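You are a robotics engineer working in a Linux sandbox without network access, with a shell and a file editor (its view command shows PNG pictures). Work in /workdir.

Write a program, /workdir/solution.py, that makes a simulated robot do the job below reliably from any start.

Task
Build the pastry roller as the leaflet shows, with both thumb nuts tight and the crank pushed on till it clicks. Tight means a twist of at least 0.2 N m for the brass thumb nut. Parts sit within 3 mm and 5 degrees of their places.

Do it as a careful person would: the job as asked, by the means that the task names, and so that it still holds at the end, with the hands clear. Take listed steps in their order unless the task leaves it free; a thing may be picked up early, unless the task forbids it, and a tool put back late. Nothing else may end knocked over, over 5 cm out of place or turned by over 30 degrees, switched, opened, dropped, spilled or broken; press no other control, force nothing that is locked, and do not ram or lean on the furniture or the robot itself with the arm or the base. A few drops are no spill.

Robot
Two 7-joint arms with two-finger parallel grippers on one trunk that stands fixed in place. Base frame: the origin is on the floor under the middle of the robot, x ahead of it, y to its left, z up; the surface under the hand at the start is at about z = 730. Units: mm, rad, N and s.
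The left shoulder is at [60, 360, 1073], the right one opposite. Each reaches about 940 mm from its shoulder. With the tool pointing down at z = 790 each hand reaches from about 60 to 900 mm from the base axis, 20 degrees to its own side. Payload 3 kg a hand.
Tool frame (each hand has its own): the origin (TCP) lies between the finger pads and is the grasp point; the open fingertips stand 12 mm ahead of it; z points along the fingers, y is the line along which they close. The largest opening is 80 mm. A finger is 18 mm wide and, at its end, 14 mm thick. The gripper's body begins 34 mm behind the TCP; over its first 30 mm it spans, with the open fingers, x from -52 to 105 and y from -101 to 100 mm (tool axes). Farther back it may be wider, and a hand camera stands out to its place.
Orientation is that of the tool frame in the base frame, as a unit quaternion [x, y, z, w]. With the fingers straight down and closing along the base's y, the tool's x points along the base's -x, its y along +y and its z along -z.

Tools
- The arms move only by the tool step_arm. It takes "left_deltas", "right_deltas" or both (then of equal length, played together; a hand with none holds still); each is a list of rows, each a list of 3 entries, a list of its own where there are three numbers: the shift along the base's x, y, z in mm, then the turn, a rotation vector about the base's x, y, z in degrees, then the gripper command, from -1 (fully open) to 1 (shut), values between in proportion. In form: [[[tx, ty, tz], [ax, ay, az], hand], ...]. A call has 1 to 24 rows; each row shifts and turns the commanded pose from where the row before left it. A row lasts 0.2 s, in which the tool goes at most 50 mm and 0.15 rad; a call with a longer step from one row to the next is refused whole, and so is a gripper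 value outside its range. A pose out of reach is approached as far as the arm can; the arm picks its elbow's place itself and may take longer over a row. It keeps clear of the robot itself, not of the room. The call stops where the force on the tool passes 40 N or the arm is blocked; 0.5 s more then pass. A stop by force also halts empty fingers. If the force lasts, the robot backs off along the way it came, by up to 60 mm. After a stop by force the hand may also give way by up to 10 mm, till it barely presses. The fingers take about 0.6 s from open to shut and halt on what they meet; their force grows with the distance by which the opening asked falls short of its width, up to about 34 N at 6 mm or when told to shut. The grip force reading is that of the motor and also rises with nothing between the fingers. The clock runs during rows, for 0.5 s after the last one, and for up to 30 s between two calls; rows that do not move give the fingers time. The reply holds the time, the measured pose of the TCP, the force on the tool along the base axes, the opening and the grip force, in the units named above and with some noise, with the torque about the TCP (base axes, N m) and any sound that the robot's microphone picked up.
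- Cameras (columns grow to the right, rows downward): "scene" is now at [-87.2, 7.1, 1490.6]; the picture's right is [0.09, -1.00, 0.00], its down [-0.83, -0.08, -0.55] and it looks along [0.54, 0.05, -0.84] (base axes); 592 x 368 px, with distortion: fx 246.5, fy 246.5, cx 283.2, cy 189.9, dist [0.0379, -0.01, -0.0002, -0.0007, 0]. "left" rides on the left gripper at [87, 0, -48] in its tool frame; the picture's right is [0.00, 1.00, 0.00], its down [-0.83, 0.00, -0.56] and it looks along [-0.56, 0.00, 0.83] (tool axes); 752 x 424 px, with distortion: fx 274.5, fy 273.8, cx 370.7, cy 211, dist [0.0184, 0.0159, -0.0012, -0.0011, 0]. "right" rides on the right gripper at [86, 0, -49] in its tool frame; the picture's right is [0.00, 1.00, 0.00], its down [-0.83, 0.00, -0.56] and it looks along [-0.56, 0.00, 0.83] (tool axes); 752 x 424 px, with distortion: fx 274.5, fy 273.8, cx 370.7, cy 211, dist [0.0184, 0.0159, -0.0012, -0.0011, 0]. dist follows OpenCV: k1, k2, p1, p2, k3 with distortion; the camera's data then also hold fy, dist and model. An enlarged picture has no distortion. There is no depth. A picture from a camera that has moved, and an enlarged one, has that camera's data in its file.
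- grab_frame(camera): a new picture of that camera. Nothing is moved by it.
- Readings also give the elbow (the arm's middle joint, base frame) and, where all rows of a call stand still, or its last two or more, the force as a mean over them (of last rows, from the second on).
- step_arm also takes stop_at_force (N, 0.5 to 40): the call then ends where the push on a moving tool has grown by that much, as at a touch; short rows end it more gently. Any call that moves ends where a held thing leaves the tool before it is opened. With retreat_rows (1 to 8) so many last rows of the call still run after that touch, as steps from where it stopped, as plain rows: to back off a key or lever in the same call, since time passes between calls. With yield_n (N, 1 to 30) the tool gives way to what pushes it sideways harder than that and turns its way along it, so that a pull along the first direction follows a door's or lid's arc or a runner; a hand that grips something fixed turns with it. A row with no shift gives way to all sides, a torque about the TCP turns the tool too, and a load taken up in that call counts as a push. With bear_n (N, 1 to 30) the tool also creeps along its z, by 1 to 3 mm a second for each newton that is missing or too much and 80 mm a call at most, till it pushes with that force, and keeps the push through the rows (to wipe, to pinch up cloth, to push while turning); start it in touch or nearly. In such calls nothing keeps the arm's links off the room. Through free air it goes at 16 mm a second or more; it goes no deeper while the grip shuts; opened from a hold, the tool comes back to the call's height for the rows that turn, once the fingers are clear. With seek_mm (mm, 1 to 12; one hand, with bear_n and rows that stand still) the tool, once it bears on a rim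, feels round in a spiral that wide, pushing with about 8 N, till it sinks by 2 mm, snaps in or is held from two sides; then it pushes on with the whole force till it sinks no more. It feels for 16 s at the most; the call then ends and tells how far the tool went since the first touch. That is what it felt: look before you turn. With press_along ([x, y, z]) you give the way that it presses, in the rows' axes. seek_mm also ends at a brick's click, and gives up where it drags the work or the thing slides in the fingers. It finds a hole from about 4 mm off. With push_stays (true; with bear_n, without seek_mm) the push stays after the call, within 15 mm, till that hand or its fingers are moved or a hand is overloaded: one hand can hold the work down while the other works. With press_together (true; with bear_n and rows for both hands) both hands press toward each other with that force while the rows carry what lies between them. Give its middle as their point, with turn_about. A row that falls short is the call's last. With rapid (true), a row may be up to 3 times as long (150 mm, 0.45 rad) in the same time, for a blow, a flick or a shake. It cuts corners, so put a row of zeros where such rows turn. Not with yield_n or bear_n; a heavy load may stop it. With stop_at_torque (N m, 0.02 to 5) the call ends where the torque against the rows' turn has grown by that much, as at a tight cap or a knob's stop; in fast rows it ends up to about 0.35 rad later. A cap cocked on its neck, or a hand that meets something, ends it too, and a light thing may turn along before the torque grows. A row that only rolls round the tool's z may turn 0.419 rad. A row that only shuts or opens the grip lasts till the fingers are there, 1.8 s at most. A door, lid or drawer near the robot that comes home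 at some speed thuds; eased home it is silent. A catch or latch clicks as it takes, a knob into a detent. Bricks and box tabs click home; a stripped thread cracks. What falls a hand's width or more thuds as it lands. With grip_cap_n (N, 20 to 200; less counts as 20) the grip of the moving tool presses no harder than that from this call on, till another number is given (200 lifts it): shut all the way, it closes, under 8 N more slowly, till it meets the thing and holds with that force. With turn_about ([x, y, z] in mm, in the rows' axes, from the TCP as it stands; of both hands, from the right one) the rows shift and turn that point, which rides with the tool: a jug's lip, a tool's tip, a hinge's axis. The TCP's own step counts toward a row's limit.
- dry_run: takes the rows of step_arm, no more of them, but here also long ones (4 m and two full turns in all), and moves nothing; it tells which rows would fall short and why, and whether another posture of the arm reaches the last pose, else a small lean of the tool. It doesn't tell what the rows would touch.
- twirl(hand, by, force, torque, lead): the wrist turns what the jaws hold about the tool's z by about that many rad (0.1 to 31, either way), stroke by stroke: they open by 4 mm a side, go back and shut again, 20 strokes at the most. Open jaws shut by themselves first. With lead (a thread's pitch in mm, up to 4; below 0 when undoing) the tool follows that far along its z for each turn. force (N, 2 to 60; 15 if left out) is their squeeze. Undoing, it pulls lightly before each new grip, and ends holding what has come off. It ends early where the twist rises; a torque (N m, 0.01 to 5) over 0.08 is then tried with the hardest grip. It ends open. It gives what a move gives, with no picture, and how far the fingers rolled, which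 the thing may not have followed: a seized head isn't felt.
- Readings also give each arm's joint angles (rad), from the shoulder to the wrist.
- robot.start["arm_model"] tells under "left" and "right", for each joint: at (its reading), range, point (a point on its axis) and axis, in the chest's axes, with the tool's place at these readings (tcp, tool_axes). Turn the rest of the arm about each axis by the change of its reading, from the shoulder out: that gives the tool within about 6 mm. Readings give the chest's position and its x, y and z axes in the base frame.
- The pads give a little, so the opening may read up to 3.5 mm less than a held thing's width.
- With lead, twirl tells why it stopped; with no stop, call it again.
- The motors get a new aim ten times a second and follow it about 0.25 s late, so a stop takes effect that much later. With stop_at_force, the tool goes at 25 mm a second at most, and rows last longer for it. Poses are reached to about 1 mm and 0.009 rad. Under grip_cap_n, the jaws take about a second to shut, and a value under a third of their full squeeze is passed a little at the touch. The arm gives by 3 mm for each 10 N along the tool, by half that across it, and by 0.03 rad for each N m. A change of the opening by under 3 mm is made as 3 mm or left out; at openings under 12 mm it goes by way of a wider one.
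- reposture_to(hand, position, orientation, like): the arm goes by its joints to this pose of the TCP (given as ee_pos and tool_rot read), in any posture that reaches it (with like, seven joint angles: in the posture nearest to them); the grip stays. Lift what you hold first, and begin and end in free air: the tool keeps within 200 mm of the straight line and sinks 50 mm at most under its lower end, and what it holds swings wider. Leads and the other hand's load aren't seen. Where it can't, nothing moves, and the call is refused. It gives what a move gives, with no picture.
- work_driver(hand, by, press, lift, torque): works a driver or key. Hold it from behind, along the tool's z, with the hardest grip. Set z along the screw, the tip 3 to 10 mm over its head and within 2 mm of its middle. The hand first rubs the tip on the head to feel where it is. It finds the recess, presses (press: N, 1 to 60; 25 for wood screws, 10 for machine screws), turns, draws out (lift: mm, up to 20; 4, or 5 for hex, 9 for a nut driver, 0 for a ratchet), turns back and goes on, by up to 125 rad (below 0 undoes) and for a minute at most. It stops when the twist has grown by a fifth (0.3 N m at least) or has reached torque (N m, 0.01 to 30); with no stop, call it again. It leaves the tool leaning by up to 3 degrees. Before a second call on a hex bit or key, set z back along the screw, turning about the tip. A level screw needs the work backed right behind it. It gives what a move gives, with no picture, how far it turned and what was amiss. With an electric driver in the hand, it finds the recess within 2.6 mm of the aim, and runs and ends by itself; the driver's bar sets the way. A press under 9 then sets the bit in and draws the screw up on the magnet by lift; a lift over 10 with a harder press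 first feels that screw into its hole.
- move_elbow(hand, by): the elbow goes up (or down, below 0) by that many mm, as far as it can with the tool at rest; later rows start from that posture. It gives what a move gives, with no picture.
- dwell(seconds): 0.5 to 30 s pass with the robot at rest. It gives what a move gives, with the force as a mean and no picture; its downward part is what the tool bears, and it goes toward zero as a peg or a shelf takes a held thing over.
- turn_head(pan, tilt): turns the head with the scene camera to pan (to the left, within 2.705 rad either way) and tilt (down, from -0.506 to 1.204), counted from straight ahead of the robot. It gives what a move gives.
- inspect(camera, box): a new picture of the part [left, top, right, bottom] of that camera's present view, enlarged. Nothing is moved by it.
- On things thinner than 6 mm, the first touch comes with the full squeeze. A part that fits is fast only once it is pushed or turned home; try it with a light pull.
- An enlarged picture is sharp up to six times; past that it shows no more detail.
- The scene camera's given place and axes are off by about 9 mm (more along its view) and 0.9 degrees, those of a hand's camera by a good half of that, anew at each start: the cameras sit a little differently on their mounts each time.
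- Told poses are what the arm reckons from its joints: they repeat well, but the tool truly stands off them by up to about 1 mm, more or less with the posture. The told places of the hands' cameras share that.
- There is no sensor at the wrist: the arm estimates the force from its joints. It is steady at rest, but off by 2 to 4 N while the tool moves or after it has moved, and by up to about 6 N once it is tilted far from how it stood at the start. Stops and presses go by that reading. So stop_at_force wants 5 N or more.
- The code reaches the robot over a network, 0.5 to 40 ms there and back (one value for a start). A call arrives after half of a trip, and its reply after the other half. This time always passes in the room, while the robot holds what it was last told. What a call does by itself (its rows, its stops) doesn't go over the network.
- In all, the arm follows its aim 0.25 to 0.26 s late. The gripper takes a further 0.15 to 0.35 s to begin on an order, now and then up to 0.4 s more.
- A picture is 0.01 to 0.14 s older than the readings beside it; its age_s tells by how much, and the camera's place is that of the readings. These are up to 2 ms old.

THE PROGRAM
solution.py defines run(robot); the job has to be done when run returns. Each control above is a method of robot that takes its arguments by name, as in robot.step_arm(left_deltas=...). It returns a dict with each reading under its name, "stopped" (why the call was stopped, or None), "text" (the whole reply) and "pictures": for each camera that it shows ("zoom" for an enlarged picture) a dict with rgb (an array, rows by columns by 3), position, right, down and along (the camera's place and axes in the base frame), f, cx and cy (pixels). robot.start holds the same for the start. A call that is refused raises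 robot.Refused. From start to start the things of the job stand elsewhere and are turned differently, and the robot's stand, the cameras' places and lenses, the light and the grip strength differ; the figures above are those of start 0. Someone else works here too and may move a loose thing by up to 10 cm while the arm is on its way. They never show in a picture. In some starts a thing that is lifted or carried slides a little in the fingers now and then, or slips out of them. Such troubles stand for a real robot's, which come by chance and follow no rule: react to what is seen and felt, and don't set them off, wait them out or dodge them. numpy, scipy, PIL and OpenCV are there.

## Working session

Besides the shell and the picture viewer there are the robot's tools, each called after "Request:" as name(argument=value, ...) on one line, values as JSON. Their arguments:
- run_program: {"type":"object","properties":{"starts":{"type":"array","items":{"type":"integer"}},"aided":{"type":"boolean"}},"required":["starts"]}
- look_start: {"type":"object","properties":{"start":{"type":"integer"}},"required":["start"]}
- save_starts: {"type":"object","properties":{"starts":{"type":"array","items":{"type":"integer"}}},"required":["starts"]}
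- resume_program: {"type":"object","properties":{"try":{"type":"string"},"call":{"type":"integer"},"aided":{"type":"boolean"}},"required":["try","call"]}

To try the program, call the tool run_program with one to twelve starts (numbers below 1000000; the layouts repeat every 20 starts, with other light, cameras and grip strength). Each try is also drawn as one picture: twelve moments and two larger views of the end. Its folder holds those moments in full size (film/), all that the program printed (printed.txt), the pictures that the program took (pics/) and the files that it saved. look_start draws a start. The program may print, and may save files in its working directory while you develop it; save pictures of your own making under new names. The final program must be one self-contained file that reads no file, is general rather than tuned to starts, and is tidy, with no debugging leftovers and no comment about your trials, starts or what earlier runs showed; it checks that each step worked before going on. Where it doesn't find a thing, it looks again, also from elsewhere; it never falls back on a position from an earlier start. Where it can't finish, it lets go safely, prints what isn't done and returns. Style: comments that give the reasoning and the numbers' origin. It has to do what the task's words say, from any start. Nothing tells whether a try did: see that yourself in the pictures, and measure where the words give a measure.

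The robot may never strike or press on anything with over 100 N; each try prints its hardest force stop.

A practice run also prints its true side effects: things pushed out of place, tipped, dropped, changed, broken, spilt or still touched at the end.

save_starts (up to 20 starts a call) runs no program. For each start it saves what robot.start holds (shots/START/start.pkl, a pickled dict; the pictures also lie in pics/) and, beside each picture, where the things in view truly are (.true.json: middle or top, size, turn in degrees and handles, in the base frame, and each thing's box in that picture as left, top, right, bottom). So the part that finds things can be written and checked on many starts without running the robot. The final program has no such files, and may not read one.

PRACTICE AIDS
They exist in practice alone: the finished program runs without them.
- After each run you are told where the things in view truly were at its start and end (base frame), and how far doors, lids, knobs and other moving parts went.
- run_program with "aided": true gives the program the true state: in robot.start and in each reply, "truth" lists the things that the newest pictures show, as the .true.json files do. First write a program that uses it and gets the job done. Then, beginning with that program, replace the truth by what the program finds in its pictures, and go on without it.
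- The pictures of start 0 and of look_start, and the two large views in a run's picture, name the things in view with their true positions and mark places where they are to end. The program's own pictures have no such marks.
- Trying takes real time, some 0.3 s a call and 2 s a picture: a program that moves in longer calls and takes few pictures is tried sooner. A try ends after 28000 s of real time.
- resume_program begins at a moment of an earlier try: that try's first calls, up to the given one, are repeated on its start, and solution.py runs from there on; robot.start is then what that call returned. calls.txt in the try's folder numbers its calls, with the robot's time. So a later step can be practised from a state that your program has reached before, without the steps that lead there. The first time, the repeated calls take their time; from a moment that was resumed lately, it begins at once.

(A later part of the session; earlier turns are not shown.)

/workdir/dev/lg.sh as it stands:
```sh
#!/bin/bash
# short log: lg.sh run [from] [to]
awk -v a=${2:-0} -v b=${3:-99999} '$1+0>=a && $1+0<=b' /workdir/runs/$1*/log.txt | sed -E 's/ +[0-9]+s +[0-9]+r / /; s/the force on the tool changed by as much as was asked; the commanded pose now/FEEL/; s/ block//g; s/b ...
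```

Request:
run_program(starts=[62,63,65,67,73,75,49,26], aided=true)

```text
start 62: the program ran to its end; ended at 1395 s after 642 calls; force stops 0; side effects: none; picture: runs/030_start62/film.png
truly, at the start (base frame, mm): bronze seat block middle [637.0, -223.0, 752.0], turned -79.0 degrees; white spacer block middle [597.0, -370.0, 759.0], turned -73.0 degrees; white spacer block middle [372.0, -54.0, 759.0], turned -67.0 degrees; black cover block middle [494.0, -136.0, 751.0], turned 122.0 degrees; black cover block middle [489.0, -452.0, 743.0], turned -151.0 degrees; wooden roller middle [611.0, 262.0, 758.0], turned 180.0 degrees; steel drive roller middle [521.0, 251.0, 758.0], turned 180.0 degrees; red top plate middle [388.0, 304.0, 750.0], turned -127.0 degrees; brass thumb nut middle [601.0, -125.0, 748.0], turned 128.0 degrees; brass thumb nut middle [396.0, -134.0, 748.0], turned -29.0 degrees; roller crank middle [421.0, -341.0, 749.0], turned 0.0 degrees; roller leaflet middle [805.0, 45.0, 863.0], turned -88.0 degrees; roller base middle [525.0, 7.0, 806.0], turned -90.0 degrees; green prep board middle [495.0, -13.0, 737.0], turned -90.0 degrees
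truly, at the end (base frame, mm): bronze seat block middle [529.0, -61.0, 768.0], turned 92.0 degrees; bronze seat block middle [526.0, 79.0, 768.0], turned -88.0 degrees; white spacer block middle [529.0, -61.0, 803.0], turned 92.0 degrees; white spacer block middle [526.0, 80.0, 803.0], turned -89.0 degrees; black cover block middle [526.0, 80.0, 836.0], turned -89.0 degrees; black cover block middle [528.0, -61.0, 836.0], turned 91.0 degrees; wooden roller middle [527.0, 8.0, 782.0], turned -179.0 degrees; steel drive roller middle [527.0, -2.0, 823.0], turned -179.0 degrees; red top plate middle [527.0, 9.0, 861.0], turned -89.0 degrees; brass thumb nut middle [548.0, -60.0, 865.0], turned -40.0 degrees; brass thumb nut middle [505.0, 79.0, 865.0], turned 107.0 degrees; roller crank middle [531.0, -111.0, 797.0], turned 1.0 degrees; green prep board middle [495.0, -13.0, 737.0], turned -90.0 degrees; roller base middle [527.0, 9.0, 806.0], turned -89.0 degrees; blue prep board middle [580.0, -13.0, 474.0], turned -90.0 degrees
Trying again: the left bronze seat block isn't seen in its place.
Trying again: the crank doesn't lie as it did.
The pastry roller is built.

start 63: the program ran to its end; ended at 1287 s after 605 calls; force stops 0; side effects: none; picture: runs/030_start63/film.png
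truly, at the start (base frame, mm): bronze seat block middle [381.0, 33.0, 752.0], turned -176.0 degrees; bronze seat block middle [562.0, -100.0, 752.0], turned -61.0 degrees; white spacer block middle [375.0, 135.0, 759.0], turned 5.0 degrees; white spacer block middle [273.0, -34.0, 757.0], turned 66.0 degrees; black cover block middle [495.0, -98.0, 751.0], turned -178.0 degrees; black cover block middle [294.0, -95.0, 751.0], turned 95.0 degrees; wooden roller middle [561.0, 312.0, 758.0], turned 180.0 degrees; steel drive roller middle [471.0, 301.0, 758.0], turned 180.0 degrees; red top plate middle [317.0, 294.0, 750.0], turned -81.0 degrees; brass thumb nut middle [603.0, -257.0, 748.0], turned 124.0 degrees; brass thumb nut middle [575.0, -316.0, 748.0], turned 131.0 degrees; roller crank middle [371.0, -291.0, 749.0], turned 0.0 degrees; roller base middle [475.0, 57.0, 806.0], turned -90.0 degrees; green prep board middle [445.0, 37.0, 737.0], turned -90.0 degrees; roller leaflet middle [766.0, -3.0, 863.0], turned -93.0 degrees
truly, at the end (base frame, mm): bronze seat block middle [477.0, -11.0, 768.0], turned 91.0 degrees; bronze seat block middle [475.0, 129.0, 768.0], turned -90.0 degrees; white spacer block middle [474.0, 129.0, 803.0], turned 91.0 degrees; white spacer block middle [478.0, -12.0, 803.0], turned 91.0 degrees; black cover block middle [474.0, 129.0, 836.0], turned 91.0 degrees; black cover block middle [477.0, -11.0, 836.0], turned 91.0 degrees; wooden roller middle [476.0, 59.0, 782.0], turned -179.0 degrees; steel drive roller middle [476.0, 48.0, 823.0], turned -179.0 degrees; red top plate middle [476.0, 60.0, 861.0], turned -89.0 degrees; brass thumb nut middle [498.0, -11.0, 865.0], turned -58.0 degrees; brass thumb nut middle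 [455.0, 128.0, 865.0], turned -62.0 degrees; roller crank middle [480.0, -61.0, 797.0], turned 1.0 degrees; green prep board middle [445.0, 37.0, 737.0], turned -90.0 degrees; roller base middle [476.0, 59.0, 806.0], turned -89.0 degrees; roller leaflet middle [766.0, -3.0, 863.0], turned -93.0 degrees
Trying again: the top plate doesn't lie as it did.
The pastry roller is built.

start 65: the program ran to its end; ended at 1335 s after 551 calls; force stops 0; side effects: none; picture: runs/030_start65/film.png
truly, at the start (base frame, mm): bronze seat block middle [443.0, 18.0, 752.0], turned 179.0 degrees; bronze seat block middle [372.0, -116.0, 752.0], turned 40.0 degrees; white spacer block middle [654.0, -293.0, 759.0], turned -127.0 degrees; white spacer block middle [627.0, -111.0, 759.0], turned 142.0 degrees; black cover block middle [337.0, 69.0, 751.0], turned 132.0 degrees; black cover block middle [598.0, -377.0, 749.0], turned 25.0 degrees; wooden roller middle [611.0, 312.0, 758.0], turned 180.0 degrees; steel drive roller middle [521.0, 301.0, 758.0], turned 180.0 degrees; red top plate middle [340.0, 235.0, 750.0], turned 103.0 degrees; brass thumb nut middle [513.0, -407.0, 740.0], turned -39.0 degrees; brass thumb nut middle [357.0, -245.0, 748.0], turned -85.0 degrees; roller crank middle [421.0, -291.0, 749.0], turned 0.0 degrees; roller base middle [525.0, 57.0, 806.0], turned -90.0 degrees; green prep board middle [495.0, 37.0, 737.0], turned -90.0 degrees; roller leaflet middle [806.0, 46.0, 863.0], turned -94.0 degrees
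truly, at the end (base frame, mm): bronze seat block middle [525.0, 130.0, 768.0], turned -89.0 degrees; bronze seat block middle [527.0, -11.0, 768.0], turned -89.0 degrees; white spacer block middle [527.0, -11.0, 803.0], turned -89.0 degrees; white spacer block middle [525.0, 130.0, 803.0], turned 91.0 degrees; black cover block middle [527.0, -11.0, 836.0], turned 90.0 degrees; black cover block middle [525.0, 130.0, 836.0], turned 91.0 degrees; wooden roller middle [526.0, 58.0, 782.0], turned -179.0 degrees; steel drive roller middle [526.0, 50.0, 823.0], turned -179.0 degrees; red top plate middle [526.0, 60.0, 861.0], turned 91.0 degrees; brass thumb nut middle [504.0, 129.0, 865.0], turned -33.0 degrees; brass thumb nut middle [547.0, -11.0, 865.0], turned -44.0 degrees; roller crank middle [526.0, -60.0, 797.0], turned -179.0 degrees; green prep board middle [495.0, 38.0, 737.0], turned -90.0 degrees; roller base middle [525.0, 59.0, 806.0], turned -89.0 degrees; roller leaflet middle [806.0, 46.0, 863.0], turned -94.0 degrees
The pastry roller is built.

start 67: the program ran to its end; ended at 871 s after 516 calls; force stops 0; side effects: none; picture: runs/030_start67/film.png
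truly, at the start (base frame, mm): bronze seat block middle [517.0, -449.0, 752.0], turned 20.0 degrees; bronze seat block middle [392.0, -360.0, 752.0], turned -7.0 degrees; white spacer block middle [302.0, 25.0, 759.0], turned 54.0 degrees; white spacer block middle [429.0, -255.0, 759.0], turned -158.0 degrees; black cover block middle [518.0, -58.0, 751.0], turned 31.0 degrees; wooden roller middle [511.0, 212.0, 758.0], turned -180.0 degrees; steel drive roller middle [421.0, 201.0, 758.0], turned 180.0 degrees; red top plate middle [298.0, 164.0, 750.0], turned 46.0 degrees; brass thumb nut middle [320.0, -224.0, 748.0], turned 72.0 degrees; brass thumb nut middle [235.0, -183.0, 748.0], turned 42.0 degrees; roller crank middle [322.0, -391.0, 749.0], turned 0.0 degrees; roller base middle [425.0, -43.0, 806.0], turned -90.0 degrees; green prep board middle [395.0, -63.0, 737.0], turned -90.0 degrees; roller leaflet middle [729.0, -44.0, 863.0], turned -96.0 degrees
truly, at the end (base frame, mm): bronze seat block middle [526.0, -225.0, 747.0], turned -159.0 degrees; bronze seat block middle [424.0, 27.0, 768.0], turned 90.0 degrees; white spacer block middle [302.0, 25.0, 759.0], turned 54.0 degrees; white spacer block middle [429.0, -255.0, 759.0], turned -158.0 degrees; black cover block middle [518.0, -58.0, 751.0], turned 31.0 degrees; wooden roller middle [511.0, 212.0, 758.0], turned -180.0 degrees; steel drive roller middle [421.0, 202.0, 758.0], turned -180.0 degrees; red top plate middle [298.0, 164.0, 750.0], turned 46.0 degrees; brass thumb nut middle [320.0, -224.0, 748.0], turned 72.0 degrees; brass thumb nut middle [235.0, -183.0, 748.0], turned 42.0 degrees; roller crank middle [322.0, -391.0, 749.0], turned 0.0 degrees; green prep board middle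 [395.0, -63.0, 737.0], turned -90.0 degrees; roller base middle [424.0, -43.0, 806.0], turned -90.0 degrees; roller leaflet middle [729.0, -44.0, 863.0], turned -96.0 degrees
Trying again: the bronze seat block has slipped out.
Trying again: the bronze seat block has slipped out.
Trying again: the bronze seat block has slipped out.
Trying again: the bronze seat block has slipped out.
Not done: right bronze seat block, wooden roller, left white spacer block, right white spacer block, steel roller, left black cover block, right black cover block, top plate, left thumb nut, right thumb nut, crank.

start 73: the program ran to its end; ended at 1342 s after 659 calls; force stops 0; side effects: none; picture: runs/030_start73/film.png
truly, at the start (base frame, mm): bronze seat block middle [476.0, -141.0, 752.0], turned 142.0 degrees; bronze seat block middle [595.0, -141.0, 752.0], turned 177.0 degrees; white spacer block middle [609.0, -15.0, 759.0], turned 173.0 degrees; white spacer block middle [386.0, -125.0, 759.0], turned 79.0 degrees; black cover block middle [659.0, -328.0, 751.0], turned 58.0 degrees; black cover block middle [659.0, -424.0, 749.0], turned -140.0 degrees; wooden roller middle [611.0, 262.0, 758.0], turned 180.0 degrees; steel drive roller middle [521.0, 251.0, 758.0], turned 180.0 degrees; red top plate middle [358.0, 45.0, 750.0], turned 79.0 degrees; brass thumb nut middle [605.0, -247.0, 748.0], turned -167.0 degrees; brass thumb nut middle [501.0, -255.0, 748.0], turned 90.0 degrees; roller crank middle [421.0, -341.0, 749.0], turned 0.0 degrees; roller leaflet middle [811.0, 36.0, 863.0], turned -95.0 degrees; roller base middle [525.0, 7.0, 806.0], turned -90.0 degrees; green prep board middle [495.0, -13.0, 737.0], turned -90.0 degrees
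truly, at the end (base frame, mm): bronze seat block middle [525.0, 78.0, 768.0], turned 91.0 degrees; bronze seat block middle [527.0, -61.0, 768.0], turned -89.0 degrees; white spacer block middle [527.0, -61.0, 803.0], turned 91.0 degrees; white spacer block middle [526.0, 79.0, 803.0], turned -89.0 degrees; black cover block middle [527.0, -62.0, 836.0], turned -89.0 degrees; black cover block middle [526.0, 79.0, 836.0], turned -89.0 degrees; wooden roller middle [526.0, 8.0, 782.0], turned -179.0 degrees; steel drive roller middle [527.0, -2.0, 823.0], turned -179.0 degrees; red top plate middle [526.0, 9.0, 861.0], turned 91.0 degrees; brass thumb nut middle [547.0, -61.0, 865.0], turned -78.0 degrees; brass thumb nut middle [505.0, 78.0, 865.0], turned -122.0 degrees; roller crank middle [529.0, -112.0, 797.0], turned 1.0 degrees; green prep board middle [495.0, -12.0, 737.0], turned -90.0 degrees; roller base middle [526.0, 9.0, 806.0], turned -89.0 degrees
Trying again: the crank doesn't go in as it is held.
Trying again: the crank doesn't go in as it is held.
Trying again: the crank doesn't go in as it is held.
The pastry roller is built.

start 75: the program ran to its end; ended at 1201 s after 537 calls; force stops 0; side effects: none; picture: runs/030_start75/film.png
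truly, at the start (base frame, mm): bronze seat block middle [627.0, 86.0, 752.0], turned 50.0 degrees; bronze seat block middle [369.0, -483.0, 744.0], turned 68.0 degrees; white spacer block middle [428.0, 23.0, 759.0], turned -22.0 degrees; white spacer block middle [625.0, -249.0, 759.0], turned -63.0 degrees; black cover block middle [352.0, -56.0, 751.0], turned 27.0 degrees; black cover block middle [568.0, -255.0, 751.0], turned 168.0 degrees; wooden roller middle [611.0, 212.0, 758.0], turned 180.0 degrees; steel drive roller middle [521.0, 201.0, 758.0], turned 180.0 degrees; red top plate middle [403.0, 160.0, 750.0], turned 46.0 degrees; brass thumb nut middle [559.0, -400.0, 748.0], turned -105.0 degrees; brass thumb nut middle [432.0, -83.0, 748.0], turned 145.0 degrees; roller crank middle [421.0, -391.0, 749.0], turned 0.0 degrees; roller base middle [525.0, -43.0, 806.0], turned -90.0 degrees; green prep board middle [495.0, -63.0, 737.0], turned -90.0 degrees; roller leaflet middle [818.0, -62.0, 863.0], turned -98.0 degrees
truly, at the end (base frame, mm): bronze seat block middle [526.0, 30.0, 768.0], turned 91.0 degrees; bronze seat block middle [527.0, -111.0, 768.0], turned 91.0 degrees; white spacer block middle [526.0, 30.0, 803.0], turned -89.0 degrees; white spacer block middle [528.0, -111.0, 803.0], turned -89.0 degrees; black cover block middle [526.0, 29.0, 836.0], turned 91.0 degrees; black cover block middle [528.0, -111.0, 836.0], turned 91.0 degrees; wooden roller middle [527.0, -41.0, 782.0], turned -179.0 degrees; steel drive roller middle [526.0, -52.0, 823.0], turned -179.0 degrees; red top plate middle [527.0, -40.0, 861.0], turned 91.0 degrees; brass thumb nut middle [547.0, -111.0, 865.0], turned -46.0 degrees; brass thumb nut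 middle [505.0, 29.0, 865.0], turned -39.0 degrees; roller crank middle [530.0, -161.0, 797.0], turned 1.0 degrees; green prep board middle [495.0, -62.0, 737.0], turned -90.0 degrees; roller base middle [526.0, -41.0, 806.0], turned -89.0 degrees; roller leaflet middle [818.0, -62.0, 863.0], turned -98.0 degrees
The pastry roller is built.

start 49: the program ran to its end; ended at 1222 s after 594 calls; force stops 0; side effects: none; picture: runs/030_start49/film.png
truly, at the start (base frame, mm): bronze seat block middle [564.0, -208.0, 752.0], turned -150.0 degrees; bronze seat block middle [821.0, -264.0, 751.0], turned -131.0 degrees; white spacer block middle [780.0, -40.0, 759.0], turned 76.0 degrees; white spacer block middle [500.0, -122.0, 759.0], turned -156.0 degrees; black cover block middle [677.0, -74.0, 751.0], turned -58.0 degrees; black cover block middle [722.0, -369.0, 750.0], turned 53.0 degrees; wooden roller middle [761.0, 312.0, 758.0], turned 180.0 degrees; steel drive roller middle [671.0, 301.0, 758.0], turned 180.0 degrees; red top plate middle [548.0, 36.0, 750.0], turned -83.0 degrees; brass thumb nut middle [489.0, -297.0, 748.0], turned -92.0 degrees; brass thumb nut middle [836.0, -342.0, 743.0], turned 93.0 degrees; roller crank middle [571.0, -291.0, 749.0], turned 0.0 degrees; roller base middle [675.0, 57.0, 806.0], turned -90.0 degrees; green prep board middle [645.0, 37.0, 737.0], turned -90.0 degrees; roller leaflet middle [965.0, 31.0, 863.0], turned -81.0 degrees
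truly, at the end (base frame, mm): bronze seat block middle [676.0, -12.0, 768.0], turned -90.0 degrees; bronze seat block middle [675.0, 129.0, 768.0], turned -89.0 degrees; white spacer block middle [676.0, -12.0, 803.0], turned -90.0 degrees; white spacer block middle [675.0, 129.0, 803.0], turned -89.0 degrees; black cover block middle [675.0, 129.0, 836.0], turned -90.0 degrees; black cover block middle [676.0, -12.0, 836.0], turned 91.0 degrees; wooden roller middle [676.0, 58.0, 782.0], turned -179.0 degrees; steel drive roller middle [676.0, 49.0, 823.0], turned -180.0 degrees; red top plate middle [676.0, 58.0, 861.0], turned -90.0 degrees; brass thumb nut middle [697.0, -11.0, 865.0], turned -56.0 degrees; brass thumb nut middle [655.0, 128.0, 865.0], turned 168.0 degrees; roller crank middle [679.0, -60.0, 797.0], turned 1.0 degrees; green prep board middle [645.0, 38.0, 737.0], turned -90.0 degrees; roller base middle [675.0, 58.0, 806.0], turned -89.0 degrees; roller leaflet middle [965.0, 31.0, 863.0], turned -81.0 degrees
The pastry roller is built.

start 26: the program ran to its end; ended at 1325 s after 560 calls; force stops 0; side effects: none; picture: runs/030_start26/film.png
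truly, at the start (base frame, mm): bronze seat block middle [579.0, -314.0, 749.0], turned 91.0 degrees; bronze seat block middle [338.0, -93.0, 752.0], turned 6.0 degrees; white spacer block middle [573.0, -379.0, 757.0], turned -147.0 degrees; white spacer block middle [526.0, -209.0, 759.0], turned 15.0 degrees; black cover block middle [232.0, -64.0, 751.0], turned 124.0 degrees; black cover block middle [380.0, -412.0, 751.0], turned 119.0 degrees; wooden roller middle [511.0, 262.0, 758.0], turned 180.0 degrees; steel drive roller middle [421.0, 251.0, 758.0], turned 180.0 degrees; red top plate middle [279.0, 179.0, 750.0], turned -26.0 degrees; brass thumb nut middle [396.0, -137.0, 748.0], turned -61.0 degrees; brass thumb nut middle [503.0, -313.0, 748.0], turned 99.0 degrees; roller crank middle [321.0, -341.0, 749.0], turned 0.0 degrees; roller leaflet middle [716.0, 40.0, 863.0], turned -94.0 degrees; roller base middle [425.0, 7.0, 806.0], turned -90.0 degrees; green prep board middle [395.0, -13.0, 737.0], turned -90.0 degrees
truly, at the end (base frame, mm): bronze seat block middle [424.0, 82.0, 768.0], turned 92.0 degrees; bronze seat block middle [429.0, -57.0, 768.0], turned -88.0 degrees; white spacer block middle [425.0, 83.0, 803.0], turned -89.0 degrees; white spacer block middle [429.0, -58.0, 803.0], turned -88.0 degrees; black cover block middle [428.0, -57.0, 836.0], turned -89.0 degrees; black cover block middle [425.0, 83.0, 836.0], turned 91.0 degrees; wooden roller middle [427.0, 12.0, 782.0], turned -179.0 degrees; steel drive roller middle [427.0, 1.0, 823.0], turned -179.0 degrees; red top plate middle [426.0, 12.0, 861.0], turned -89.0 degrees; brass thumb nut middle [448.0, -57.0, 865.0], turned -81.0 degrees; brass thumb nut middle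 [405.0, 82.0, 865.0], turned 74.0 degrees; roller crank middle [432.0, -108.0, 797.0], turned 1.0 degrees; roller base middle [426.0, 12.0, 806.0], turned -89.0 degrees; green prep board middle [395.0, -13.0, 737.0], turned -90.0 degrees; roller leaflet middle [716.0, 40.0, 863.0], turned -94.0 degrees
Trying again: the thumb nut doesn't lie as it did.
halted
```

```bash
cd /workdir; for s in 62 63 65 73 75 49 26; do echo "## $s"; W=170 bash dev/lg.sh 030_start$s | sed -n '/plan crank/,$p' | awk '/press (left|right)/{p=$0; next} /alone \[/{a=$0; next} /PEEK alone/{print a; next} /before snap/{print p; next} /ckpt| base | tip |PEEK|locate|plan|sought/{next} {print}' | cut -c1-150 | head -24; done; grep ' tip ' runs/030_start63/log.txt | tail -7
```

```text
## 62
 483 !! TROUBLE in take the crank doesn't lie as it did
 507 survey crank [402 -235 749]
 520 taken w 6.3 look edges 0.66
 526 load [0.8 0.4 -2.2] [-0.1 -0.3 0.3] edges 0.52 fits 1 w 6.3
 530 load [-0.2 -0. 0.4] [-0.3 -0.1 -0.6] edges 0.55 fits 1 w 6.3
 530 slide_in True miss [3.9 1.4 0.5] F [0.7 -1.9 -5.]
 566 press left [525.2 101.6 831.9] [0.6 17.9 -0.2] [-1.4 -15.9 -3.9] 6.3
 566 * step_arm left snap [525.2 101.6 831.9] [0.6 17.9 -0.2] 
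 601 alone [533.8 -97.4 849.4] [1.4 -33.2 -0.4] 6.6 [-1.9 -0.2 -1.1]
 642 end
## 63
 483 taken w 6.6 look edges 0.65
 489 load [-0.3 0.1 -1.6] [0.5 -0. 0.1] edges 0.47 fits 106 w 6.6
 493 load [-0.1 0. -0.5] [-0. -0.7 -0.1] edges 0.48 fits 106 w 6.6
 493 slide_in True miss [0.7 0.8 0.2] F [-0.2 -0.2 -3.1]
 528 press left [474.6 151. 832.1] [-1.3 17.2 -1.3] [-1.5 -15.5 -1.1] 6.6
 528 * step_arm left snap [474.6 151. 832.1] [-1.3 17.2 -1.3] 
 563 alone [485.3 -47. 850.1] [-0.8 -33.3 4.1] 6.6 [-3.9 0.5 4.9]
 605 end
## 65
 431 taken w 6.4 look edges 0.69
 437 load [0.7 0.5 -2.2] [0.5 -3.1 0.7] edges 0.45 fits 106 w 6.4
 440 * step_arm right stopped in row 13 (right hand): FEEL [529.8 -62.9 850.8] [-2.3 0.3 -2.2] 
 441 * step_arm right stopped in row 4 (right hand): it sank and bears again, or is held from two sides; the commanded pose is now t [528.3 -51.2 852.
 443 load [0. 0.2 0.1] [0.4 -0. -0.2] edges 0.47 fits 106 w 6.4
 443 slide_in True miss [0.5 1.6 0.3] F [0.7 1.8 -1.2]
 474 press right [528.5 -49.8 851.7] [0.3 15.6 -1.7] [-3. -13.8 -0.9] 6.4
 474 * step_arm right snap [528.5 -49.8 851.7] [-3. -13.8 -0.9] 
 510 alone [530.9 -47. 852.3] [-0.1 -33.2 2.9] 6.6 [-3.4 0.4 1.]
 551 end
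## 73
 420 taken w 6.6 look edges 0.65
 426 load [-2.5 0.3 -6.7] [1.4 -4.9 0.5] edges 0.53 fits 106 w 6.6
 429 * step_arm right stopped in row 11 (right hand): FEEL [535.6 -117.2 848.9] [-2.1 -1.7 1.3] 
 430 * step_arm right stopped in row 4 (right hand): it sank and bears again, or is held from two sides; the commanded pose is now t [531.1 -101.9 850
 432 load [0.3 0.1 0.] [0.3 0.3 0.] edges 0.53 fits 1 w 6.6
 432 slide_in False miss [3.3 4.3 0.4] F [-1.9 1.9 -1.2]
 433 !! TROUBLE in seat the crank doesn't go in as it is held
 442 * step_arm right stopped in row 11 (right hand): FEEL [488.8 -290. 760.1] [-0.2 1.6 2.7] 
 444 laid [462.2 -269.4 749.]
 457 taken w 6.6 look edges 0.61
 463 load [-2.3 -0. -6.7] [0.9 -6.1 0.8] edges 0.53 fits 106 w 6.6
 466 * step_arm right stopped in row 11 (right hand): FEEL [534.6 -117.2 849.2] [-0.3 -1. 0.2] 
 467 * step_arm right stopped in row 4 (right hand): it sank and bears again, or is held from two sides; the commanded pose is now t [530.4 -102. 850.
 469 load [0.3 0.1 -0.4] [0.2 -0.1 0.2] edges 0.55 fits 1 w 6.6
 469 slide_in False miss [1.9 4.5 0.3] F [-2.3 0.8 -1.2]
 470 !! TROUBLE in seat the crank doesn't go in as it is held
 479 * step_arm right stopped in row 11 (right hand): FEEL [488.2 -290.7 760.8] [-1. 0.7 2.2] 
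 481 laid [461.9 -269.9 749.]
 494 taken w 6.3 look edges 0.63
 500 load [-0. 0.3 -0.4] [0.6 -0.3 0.9] edges 0.52 fits 106 w 6.3
 504 load [-2.8 -0.3 -6.] [0.4 -7. -0.] edges 0.52 fits 106 w 6.3
 504 slide_in False miss [0.8 6.5 0.3] F [-2.6 -1. -1.9]
 505 !! TROUBLE in seat the crank doesn't go in as it is held
 514 * step_arm right stopped in row 11 (right hand): FEEL [489.1 -290.3 762.9] [-1.5 1.2 1.9] 
## 75
 432 taken w 6.5 look edges 0.69
 437 load [0.4 0.3 0.1] [0.1 -1. 0.2] edges 0.51 fits 106 w 6.5
 441 load [-0.4 0. 0.3] [-0.3 0. -0.6] edges 0.53 fits 1 w 6.5
 441 slide_in True miss [1.4 0.7 0.6] F [-0.8 -5. -2.9]
 465 press right [531.5 -151.3 852.4] [-0.9 7.6 -3.1] [-2.4 -10.7 -2.8] 6.5
 465 * step_arm right snap [531.5 -151.3 852.4] [-2.4 -10.7 -2.8] 
 494 alone [533.9 -147.3 853.1] [1.3 -36.6 2.4] 6.5 [3.4 -2.8 2.8]
 537 end
## 49
 478 taken w 6.2 look edges 0.70
 483 load [0.9 -0.5 -0.4] [0.2 0.3 -0.2] edges 0.51 fits 106 w 6.2
 487 load [-0.2 0. -0.2] [-0.2 -0.2 -0.1] edges 0.52 fits 1 w 6.2
 487 slide_in True miss [1.7 0.8 0.1] F [1. -2.9 2.]
 519 press right [680.4 -50.6 850.1] [0.2 10.9 -1.4] [0.6 -13.3 0.9] 6.2
 519 * step_arm right snap [680.4 -50.6 850.1] [0.6 -13.3 0.9] 
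 552 alone [682.5 -48.2 850.] [-2.4 -33.2 4.2] 6.5 [-2.8 0.4 2.5]
 594 end
## 26
 474 taken w 6.2 look edges 0.65
 480 load [-3.1 -0.1 0.4] [-0.1 -3.3 -0.2] edges 0.50 fits 106 w 6.2
 484 load [-0.5 0.1 -0.2] [-0.2 -0.1 -0.2] edges 0.53 fits 1 w 6.2
 484 slide_in True miss [1.1 1.1 0.3] F [-3. -0.9 -2.2]
 516 press right [431.6 -101. 852.6] [-0.9 17.7 0.5] [-3.3 -14.9 -1.6] 6.2
 516 * step_arm right snap [431.6 -101. 852.6] [-3.3 -14.9 -1.6] 
 548 alone [434.6 -94.5 852.3] [0.5 -29.4 1.3] 6.2 [-1.8 0.4 0.1]
 560 !! TROUBLE in advance the crank isn't seen in its place
 560 end
 598  1281s  2313r    tip [ 444.6 -243.6  750.6] [-0.6  1.2  0.1]
 599  1282s  2314r    tip [ 444.6 -243.6  750.3] [-1.   0.9  2.7]
 600  1283s  2315r    tip [ 444.6 -243.6  750.3] [-2.   0.7  6.3]
 601  1283s  2317r    tip [ 444.6 -243.6  750.3] [-1.7  0.6  6. ]
 602  1284s  2319r    tip [ 444.6 -243.6  750.3] [-2.6  0.3  8.4]
 603  1285s  2321r    tip [ 444.6 -243.6  750.3] [-3.4 -0.1 11.7]
 604  1286s  2323r    tip [ 444.6 -243.6  750.3] [-4.1 -0.4 14.1]
```

```bash
cd /workdir; ls; ls src dev; wc -l src/*.py; cat dev/mk.sh; cat dev/build.py
```

```text
dev
pics
runs
shots
solution.py
src
start0
dev:
build.py
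cal.pkl
data.py
ed.py
h0.py
h1.py
ikfit.py
layouts.py
lg.sh
measure.py
mk.sh
mock.py
mont.py
press.py
shapefit.py
shapes2.py
stats.py
t_arm.py
t_col.py
t_find.py
t_parts.py
t_plan.py
t_show.py
t_why.py
tr.py
util.py
x_collect.py
x_ease.py
x_g.py
x_log.py

src:
10_geometry.py
20_things.py
30_fit.py
40_find.py
45_world.py
50_arm.py
60_hand.py
70_plan.py
80_job.py
  206 src/10_geometry.py
  162 src/20_things.py
  197 src/30_fit.py
  205 src/40_find.py
  104 src/45_world.py
   75 src/50_arm.py
  316 src/60_hand.py
  198 src/70_plan.py
  388 src/80_job.py
 1851 total
#!/bin/bash
# mk.sh [run call [until]] : development build, optionally from a checkpoint
cd /workdir; python dev/build.py 99 dev/x_log.py
if [ -n "$1" ]; then d=$(ls -d /workdir/runs/$1* | head -1); echo "DEV['ckpt']=('$d/dev.pkl',$2)" >> solution.py; fi
if [ -n "$3" ]; then echo "DEV['until']='$3'" >> solution.py; fi
import glob,sys
def core(upto='99'):
    return ''.join(open(f).read()+'\n' for f in sorted(glob.glob('/workdir/src/*.py')) if f.split('/')[-1][:2]<=upto)
if __name__=='__main__':
    upto=sys.argv[1] if len(sys.argv)>1 else '99'
    s=core(upto)+''.join(open(f).read() for f in sys.argv[2:])
    open('/workdir/solution.py','w').write(s.rstrip()+'\n'); compile(s,'solution.py','exec'); print(len(s.splitlines()),'lines')
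```

```bash
cd /workdir; cat src/80_job.py
```

```text
# ---------------------------------------------------------------- the job


class Job:
    def __init__(self, robot):
        self.world, readings = World(), dict(robot.start)
        self.hands = self.left, self.right = [Hand(robot, name, readings, self.world) for name in ("left", "right")]
        self.left.other, self.right.other = self.right, self.left
        self.groups, self.surveys = leaflet_steps(), 0

    # ---- getting to know the bench

    def rise(self):
        """Up over the leaflet's top, which is at 995."""
        for hand in self.hands:
            hand.move(shifted(hand.aim, (-40, 0, 1110 - hand.aim[2, 3])), 45)

    def overview(self, x, y):
        views = []
        for hand in self.hands:
            for lean in (25, -5):
                hand.travel(hand.arm.solve(frame((x, y * hand.side, 1110), downward(0, lean))[None])[0][0])
                views.append(hand.picture())
        return views

    def get_bearings(self, x, y):
        """Find the furniture and the base, and on the base how each camera sits on its mount."""
        world = self.world
        views = self.overview(x, y)
        world.board = find_board(views)
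        world.leaflet = find_leaflet(views, world.board)
        world.base = Thing(BASE, find_base(views), True)
        world.things = [world.base]
        for hand in self.hands[::-1]:
            hand.mount[:] = np.eye(4)
            around = hand.views_of(world.base.skin, 8, (220, 340), (34, 20, 5, -10), 9, world.base)
            world.base.pose, edges = calibrate(BASE.shape, world.base.pose, around)
            if edges < SEEN:
                raise Trouble(f"the {hand.name} camera's pictures of the base don't agree")
        world.board = fit(BOARD, world.board, views, (12, 8, 5), FLAT)[0]
        world.leaflet = find_leaflet(views, world.board)

    def survey(self):
        """Find all loose parts anew; every other time from other places, which also reach the bench's far corners."""
        world, views = self.world, []
        xs, ys = (((-95, 105), (350, 150, -50, -250, -420)), ((-150, 10, 200), (480, 260, 50, -150, -340, -470)))[self.surveys % 2]
        self.surveys += 1
        for k, y in enumerate(ys):
            for x in xs[::1 if k % 2 else -1]:
                views += (self.left if y > 0 else self.right).view_down(carry(world.board, (x, y, 10)), 310, (125, 220))
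        follow_base(best_views(views, world.base.place + 150 * Z) or views, world)
        world.things = [t for t in world.things if t.built]
        find_parts(views, world, {kind: kind.count - sum(t.kind is kind for t in world.things) for kind in PARTS})

    def close_views(self, hand, points, kind, thing):
        """Two pictures, by this hand if it can get there, as the other one sees things some 2 mm off."""
        distance = 150 + kind.shape.radius
        return attempt(lambda looking, *how: looking.views_of(points, 2, *how, without=thing),
                       [(hand, (distance,)), (hand.other, (distance,)), (hand, (distance + 80,), (34, 10, -5, -20))])

    def examine(self, hand, thing):
        """A close look from two sides tells how the thing lies."""
        world, kind = self.world, thing.kind
        views = self.close_views(hand, thing.skin + np.sign(thing.skin - thing.place) * 12, thing.kind, thing)
        pose, edges = locate(kind, carry(thing.pose, kind.patch), 12, views, world, thing)
        # A thing that has been shifted still fits in part, so a poor fit is believed only the second time.
        again = any(np.linalg.norm(pose[:3, 3] - doubt) < 5 for doubt in world.doubts)
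        if edges < (SEEN if again else kind.clear):
            world.doubts.append(pose[:3, 3])
            world.things.remove(thing)
            raise Trouble(f"the {kind.name} isn't seen clearly where it was")
        thing.pose, thing.examined = pose, True

    # ---- taking and laying down

    def take(self, way):
        hand, thing, world = way.hand, way.thing, self.world
        hand.set_opening(way.opening)
        hand.travel(way.posture)
        # Someone may have moved it while the arm was on its way.
        pose, edges = fit(thing.kind.shape, thing.pose, [hand.picture(thing.skin)], (5, 3, 2, 1.5), FLAT, world.solids(thing))
        thing.examined = False
        if edges < 0.7 * thing.kind.clear or np.abs(carry(pose, thing.kind.shape.skin) - thing.skin).max() > 5:
            world.things.remove(thing)
            hand.shunned.append(way.posture)
            raise Trouble(f"the {thing.kind.name} doesn't lie as it did")
        tool = pose @ way.grasp.pose
        hand.correct(backed(tool, Way.BACK))
        above = hand.aim
        try:
            if hand.move(backed(above, -Way.BACK), 4, TOUCH):
                raise Trouble(f"the fingers met something beside the {thing.kind.name}")
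            hand.set_opening(0)
            # The pads give, so the opening reads up to 3.5 mm short.
            if not -4.5 < hand.read("width") - way.grasp.width < 2:
                raise Trouble(f"the fingers didn't shut on the {thing.kind.name} as planned")
        except Trouble:
            hand.shunned.append(way.posture)
            hand.set_opening(way.opening)
            hand.move(above, 10)
            raise
        world.things.remove(thing)
        hand.held, hand.grip = thing, inverse(way.grasp.pose)
        hand.move(above, 8)

    def let_go(self, hand, spare=12):
        thing, hand.held = hand.held, None
        thing.pose = hand.pose @ hand.grip
        hand.set_opening(hand.grasp.width + max(spare, 6))
        return thing

    def lay_down(self, hand, step):
        """Lay the held thing on a free spot, as near as can be to how it is built in."""
        k, pose, q, _ = plan_laying(hand, hand.held, step, [hand.grasp], [0])
        if k is None:
            raise Trouble(f"there is no spot to lay the {hand.held.kind.name} on")
        hand.travel(q)
        above = hand.aim
        if hand.move(shifted(above, -31 * Z), 3, TOUCH) and (above - hand.pose)[2, 3] < 18:
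            self.world.taken_spots.append(carry(pose, hand.held.kind.shape.skin))
            hand.move(above, 10)
            raise Trouble(f"something lies where the {hand.held.kind.name} was to be laid")
        thing = self.let_go(hand)
        thing.pose = laid_flat(thing.kind, thing.pose, self.world)
        self.world.things.append(thing)
        hand.move(above, 10)

    # ---- building in

    def slide_in(self, hand, step, place):
        """Line the part up by eye and bring it in as far as it and the hand go. Tell whether that is far enough."""
        world = self.world
        close = hand.look_at_load([carry(shifted(world.base.pose @ place, (step.hover - 20) * step.outward(world)), step.kind.shape.skin)])
        follow_base([close, hand.picture(world.base.skin)], world, [(step.kind.shape, hand.pose @ hand.grip)])
        here, hover = step.stages(world.base.pose @ place @ inverse(hand.grip), world)[:2]
        if np.abs(gap_between(hand.pose, here) * np.repeat([1, 60], 3)).max() > 10:
            return False        # so large a change is planned anew
        if step.peek.any():
            hand.move(nudged(hand.aim, gap_between(hand.pose, hover)), 10)
        hand.correct(hover)
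        depths, outward = np.arange(0, step.hover + 1.0), step.outward(world)
        free = np.cumprod(world.gap(shifted(hover, -depths[:, None] * outward), hand.grasp.width + step.spare) > Hand.ROOM)
        last = min(step.hover + 1 - free.sum(), step.let_go)
        still_out = lambda: step.miss(hand.pose @ hand.grip, world)[0]
        to_go = step.hover - last
        for _ in range(2):      # it may catch on a long rod, and again on a short one
            if not hand.move(shifted(hand.aim, -to_go * outward), 1.5, CAUGHT) or still_out() < step.let_go + 3:
                break
            # The holes have 0.6 mm of play, less than the pictures may be off.
            before = still_out()
            hand.seek(-outward)
            to_go = still_out() - last
            if to_go < 0:
                hand.move(shifted(hand.aim, -to_go * outward), 3)
            if still_out() < step.let_go + 3 or still_out() > before - 2:
                break
        # A part that catches on one side tips in the fingers before any force is felt.
        hand.look_at_load()
        out, aside, askew = step.miss(hand.pose @ hand.grip, world)
        return out < step.let_go + 3 and aside < 4 and askew < 5

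    def seat(self, hand, step):
        world = self.world
        step.tried, world.clicked = hand, False
        # Seeking only shifts the part; what it can't mend is a wrong turn.
        for twist in (0, 0, 0.8, -0.8):
            k, place, q, _ = plan_seating(hand, step, [hand.grasp], [0])
            if k is None:
                break
            hand.travel(q)
            start, outward = hand.aim, step.outward(world)
            try:
                if self.slide_in(hand, step, place @ frame(R=turn(Z, twist))):
                    if step.kind is CRANK:
                        self.click_on(step)
                        if not world.clicked:
                            continue
                    self.let_go(hand, step.spare)
                    return
            except Trouble:
                hand.shunned.append(q)
                raise
            finally:
                if hand.held or step.kind is not CRANK:
                    hand.move(shifted(hand.aim, max((start - hand.aim)[:3, 3] @ outward, 0) * outward), 10)
                else:
                    hand.move(backed(hand.aim, 60), 10)
        raise Trouble(f"the {step.name} doesn't go in as it is held")

    def confirm(self, hand, step):
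        """Whether the part is in its place, or on its rod or shaft. A hand close by looks first from there."""
        world, place, points = self.world, self.world.base.pose @ step.places[0], step.region(self.world)
        for near in (True, False) if np.linalg.norm((hand.pose - place)[:3, 3]) < 170 else (False,):
            pose, edges = step.sought([hand.picture(points)] if near else self.close_views(hand, points, step.kind, None), world)
            out, aside, askew = step.miss(pose, world)
            seen = edges > step.kind.clear * (1 if near else 0.9)
            if seen and out < (step.let_go + 5 if step.loose_fit else 2.5) and aside < 2.5 and askew < 4:
                # The rods hold the other parts closer to their places than a picture tells.
                step.thing = Thing(step.kind, pose if step.loose_fit else place, True)
                step.done = not step.loose_fit or step.kind is CRANK and world.clicked and out < 4.5
                world.things.append(step.thing)
                return True
        return False

    def tighten(self, step):
        """Run the nut down its thread; the twist asked for is half as much again as tight."""
        world, nut = self.world, step.thing
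        # 9 mm over the nut's middle the pads span its rim, and their tips pass over the short rod beside it.
        tools = np.array([frame(nut.place + 9 * Z, downward(yaw)) for yaw in range(0, 360, 20)])
        options = []
        for hand in self.hands:
            q, cost = hand.straight([backed(tools, d) for d in (30, 0)], 38, nut)
            cost += np.abs(q[:, 6] - (hand.arm.low[6] + hand.arm.high[6]) / 2) + np.abs(q - hand.read("joint angles")).sum(1) / 4
            options.append((cost.min(), q[cost.argmin()], hand))
        cost, q, hand = min(options, key=lambda o: o[0])
        if cost == np.inf:
            raise Trouble(f"no hand can turn the {step.name}")
        hand.set_opening(38)
        hand.travel(q)
        tight = False
        try:
            for _ in range(7):
                nut.pose, edges = step.sought([hand.picture(nut.skin)], world)
                if edges < SEEN:
                    raise Trouble(f"the {step.name} isn't seen on its rod")
                if tight:
                    if step.miss(nut.pose, world)[0] > 2.5:
                        raise Trouble(f"the {step.name} is stuck above the plate")
                    return
                upright = frame(nut.place + 9 * Z, downward(heading(-hand.pose[:3, 0])))
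                hand.move(upright, 5, TOUCH)
                hand.correct(upright)
                reply = hand.call("twirl", hand=hand.name, by=31, lead=1.25, torque=0.3)
                hand.aim, tight = hand.pose, "torque asked for" in (reply["stopped"] or "")
            raise Trouble(f"the {step.name} doesn't get tight")
        finally:
            hand.move(backed(hand.aim, 30), 10)

    def brace(self, hand, step, end):
        """Bring the shut fingers to 7 mm before a point on the steel roller's axis; leaning out, they meet it with their edge."""
        edge = lambda out: frame((0, end + out * hand.side, step.places[0, 2, 3]), downward(-90 * hand.side, -20))
        tools = self.world.base.pose @ np.array([edge(25), edge(7)]) @ frame((9, 0, -12))
        q, cost = hand.straight(tools[:, None], 0)
        if cost[0] == np.inf:
            raise Trouble(f"the {hand.name} hand can't get at the steel roller's end")
        hand.set_opening(0)
        hand.travel(q[0])
        hand.stays = True
        hand.move(tools[1], 5)

    def click_on(self, step):
        """Push the crank home while the left hand backs the roller's far end, so that the base isn't shoved."""
        left, right, inward = self.left, self.right, -step.outward(self.world)
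        try:
            if right.held:
                right.stays = True
                right.move(shifted(right.aim, -2 * inward), 2)
            else:
                self.brace(right, step, carry(inverse(self.world.base.pose) @ step.thing.pose, -25 * Y)[1])
            self.brace(left, step, 82.5)
            self.press({right: inward, left: -inward})
        finally:
            braced = [hand for hand in self.hands if hand.stays and not hand.held]
            left.stays = right.stays = False
            for hand in braced:
                hand.move(shifted(hand.aim, 20 * hand.side * inward), 5)

    def press(self, ways):
        """Close in from both sides by small steps, each time with the hand that pushes less, till it clicks."""
        idle = {hand: hand.read("ft_force") @ way for hand, way in ways.items()}
        pushes = lambda: {hand: idle[hand] - hand.read("ft_force") @ way for hand, way in ways.items()}
        try:
            for _ in range(55):
                weaker = min(ways, key=pushes().get)
                if self.world.clicked or pushes()[weaker] > 36:     # the robot itself stops at 40 N
                    break
                weaker.move(shifted(weaker.aim, 0.8 * ways[weaker]))
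        finally:
            for _ in range(14):
                stronger = max(ways, key=pushes().get)
                if pushes()[stronger] < 4:
                    break
                stronger.move(shifted(stronger.aim, -1.2 * ways[stronger]))

    def fasten(self, step):
        """Make a nut or the crank fast. Unless that is seen to have worked, the part is looked for anew."""
        try:
            if step.kind is NUT:
                self.tighten(step)
                step.done = True
            else:
                self.click_on(step)
        finally:
            if not step.done:
                self.world.things.remove(step.thing)
                step.thing = None
        if not step.done and not self.confirm(self.right, step):
            raise Trouble("the crank isn't seen on its shaft")

    # ---- the steps

    def advance(self, steps):
        """Do the next thing toward getting one of these steps done."""
        world, kind = self.world, steps[0].kind
        for step in steps:
            if step.thing:
                return self.fasten(step)
        if len(world.loose(kind)) < len(steps):
            self.survey()
        if len(world.loose(kind)) < len(steps):
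            # One that slipped out over its place may have dropped right in.
            if any(self.confirm(step.tried, step) for step in steps if step.tried):
                return
            if not world.loose(kind):
                raise Trouble(f"no {kind.name} was found")
        try:
            way = plan(self.hands, world.loose(kind), steps)
        except Trouble:
            thing = min(world.loose(kind), key=lambda t: t.examined)
            self.examine(self.left if thing.place[1] > 0 else self.right, thing)
            way = plan(self.hands, world.loose(kind), steps)
        if not way.thing.examined:
            self.examine(way.hand, way.thing)
            way = plan(self.hands, [way.thing], steps)
        self.take(way)
        if not way.step:
            return self.lay_down(way.hand, steps[0])
        self.seat(way.hand, way.step)
        if not self.confirm(way.hand, way.step):
            raise Trouble(f"the {way.step.name} isn't seen in its place")

    def empty_hands(self, step):
        for hand in self.hands:
            if hand.held:
                self.lay_down(hand, step)

    def get_clear(self):
        for hand in self.hands:
            hand.get_clear()

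    def build(self):
        self.rise()
        attempt(self.get_bearings, ((450, 200), (400, 120), (520, 280)))
        for steps in self.groups:
            for _ in range(14):
                if todo := [step for step in steps if not step.done]:
                    try:
                        self.empty_hands(todo[0])
                        self.advance(todo)
                    except Trouble as why:
                        print(f"Trying again: {why}.")
                        self.get_clear()
            if not all(step.done for step in steps):
                return

    def finish(self):
        todo = [step for steps in self.groups for step in steps if not step.done]
        for _ in range(3 * bool(todo)):
            with contextlib.suppress(Trouble):
                self.empty_hands(todo[0])
        for hand in self.hands:
            if hand.held:       # there was no way to a free spot, so it is set down on whatever is under it
                with contextlib.suppress(Trouble):
                    hand.move(shifted(hand.aim, (TABLE - hand.aim[2, 3]) * Z), 3, TOUCH)
                    self.let_go(hand)
                    hand.move(shifted(hand.aim, 40 * Z), 10)
        self.get_clear()
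        print("Not done: " + ", ".join(step.name for step in todo) + "." if todo else "The pastry roller is built.")


def attempt(action, variants):
    for arguments in variants:
        try:
            return action(*arguments)
        except Trouble as why:
            last = why
            print(f"Trying again: {why}.")
    raise last


def run(robot):
    job = Job(robot)
    try:
        job.build()
    except Trouble as why:
        print(f"Giving up: {why}.")
    job.finish()
```

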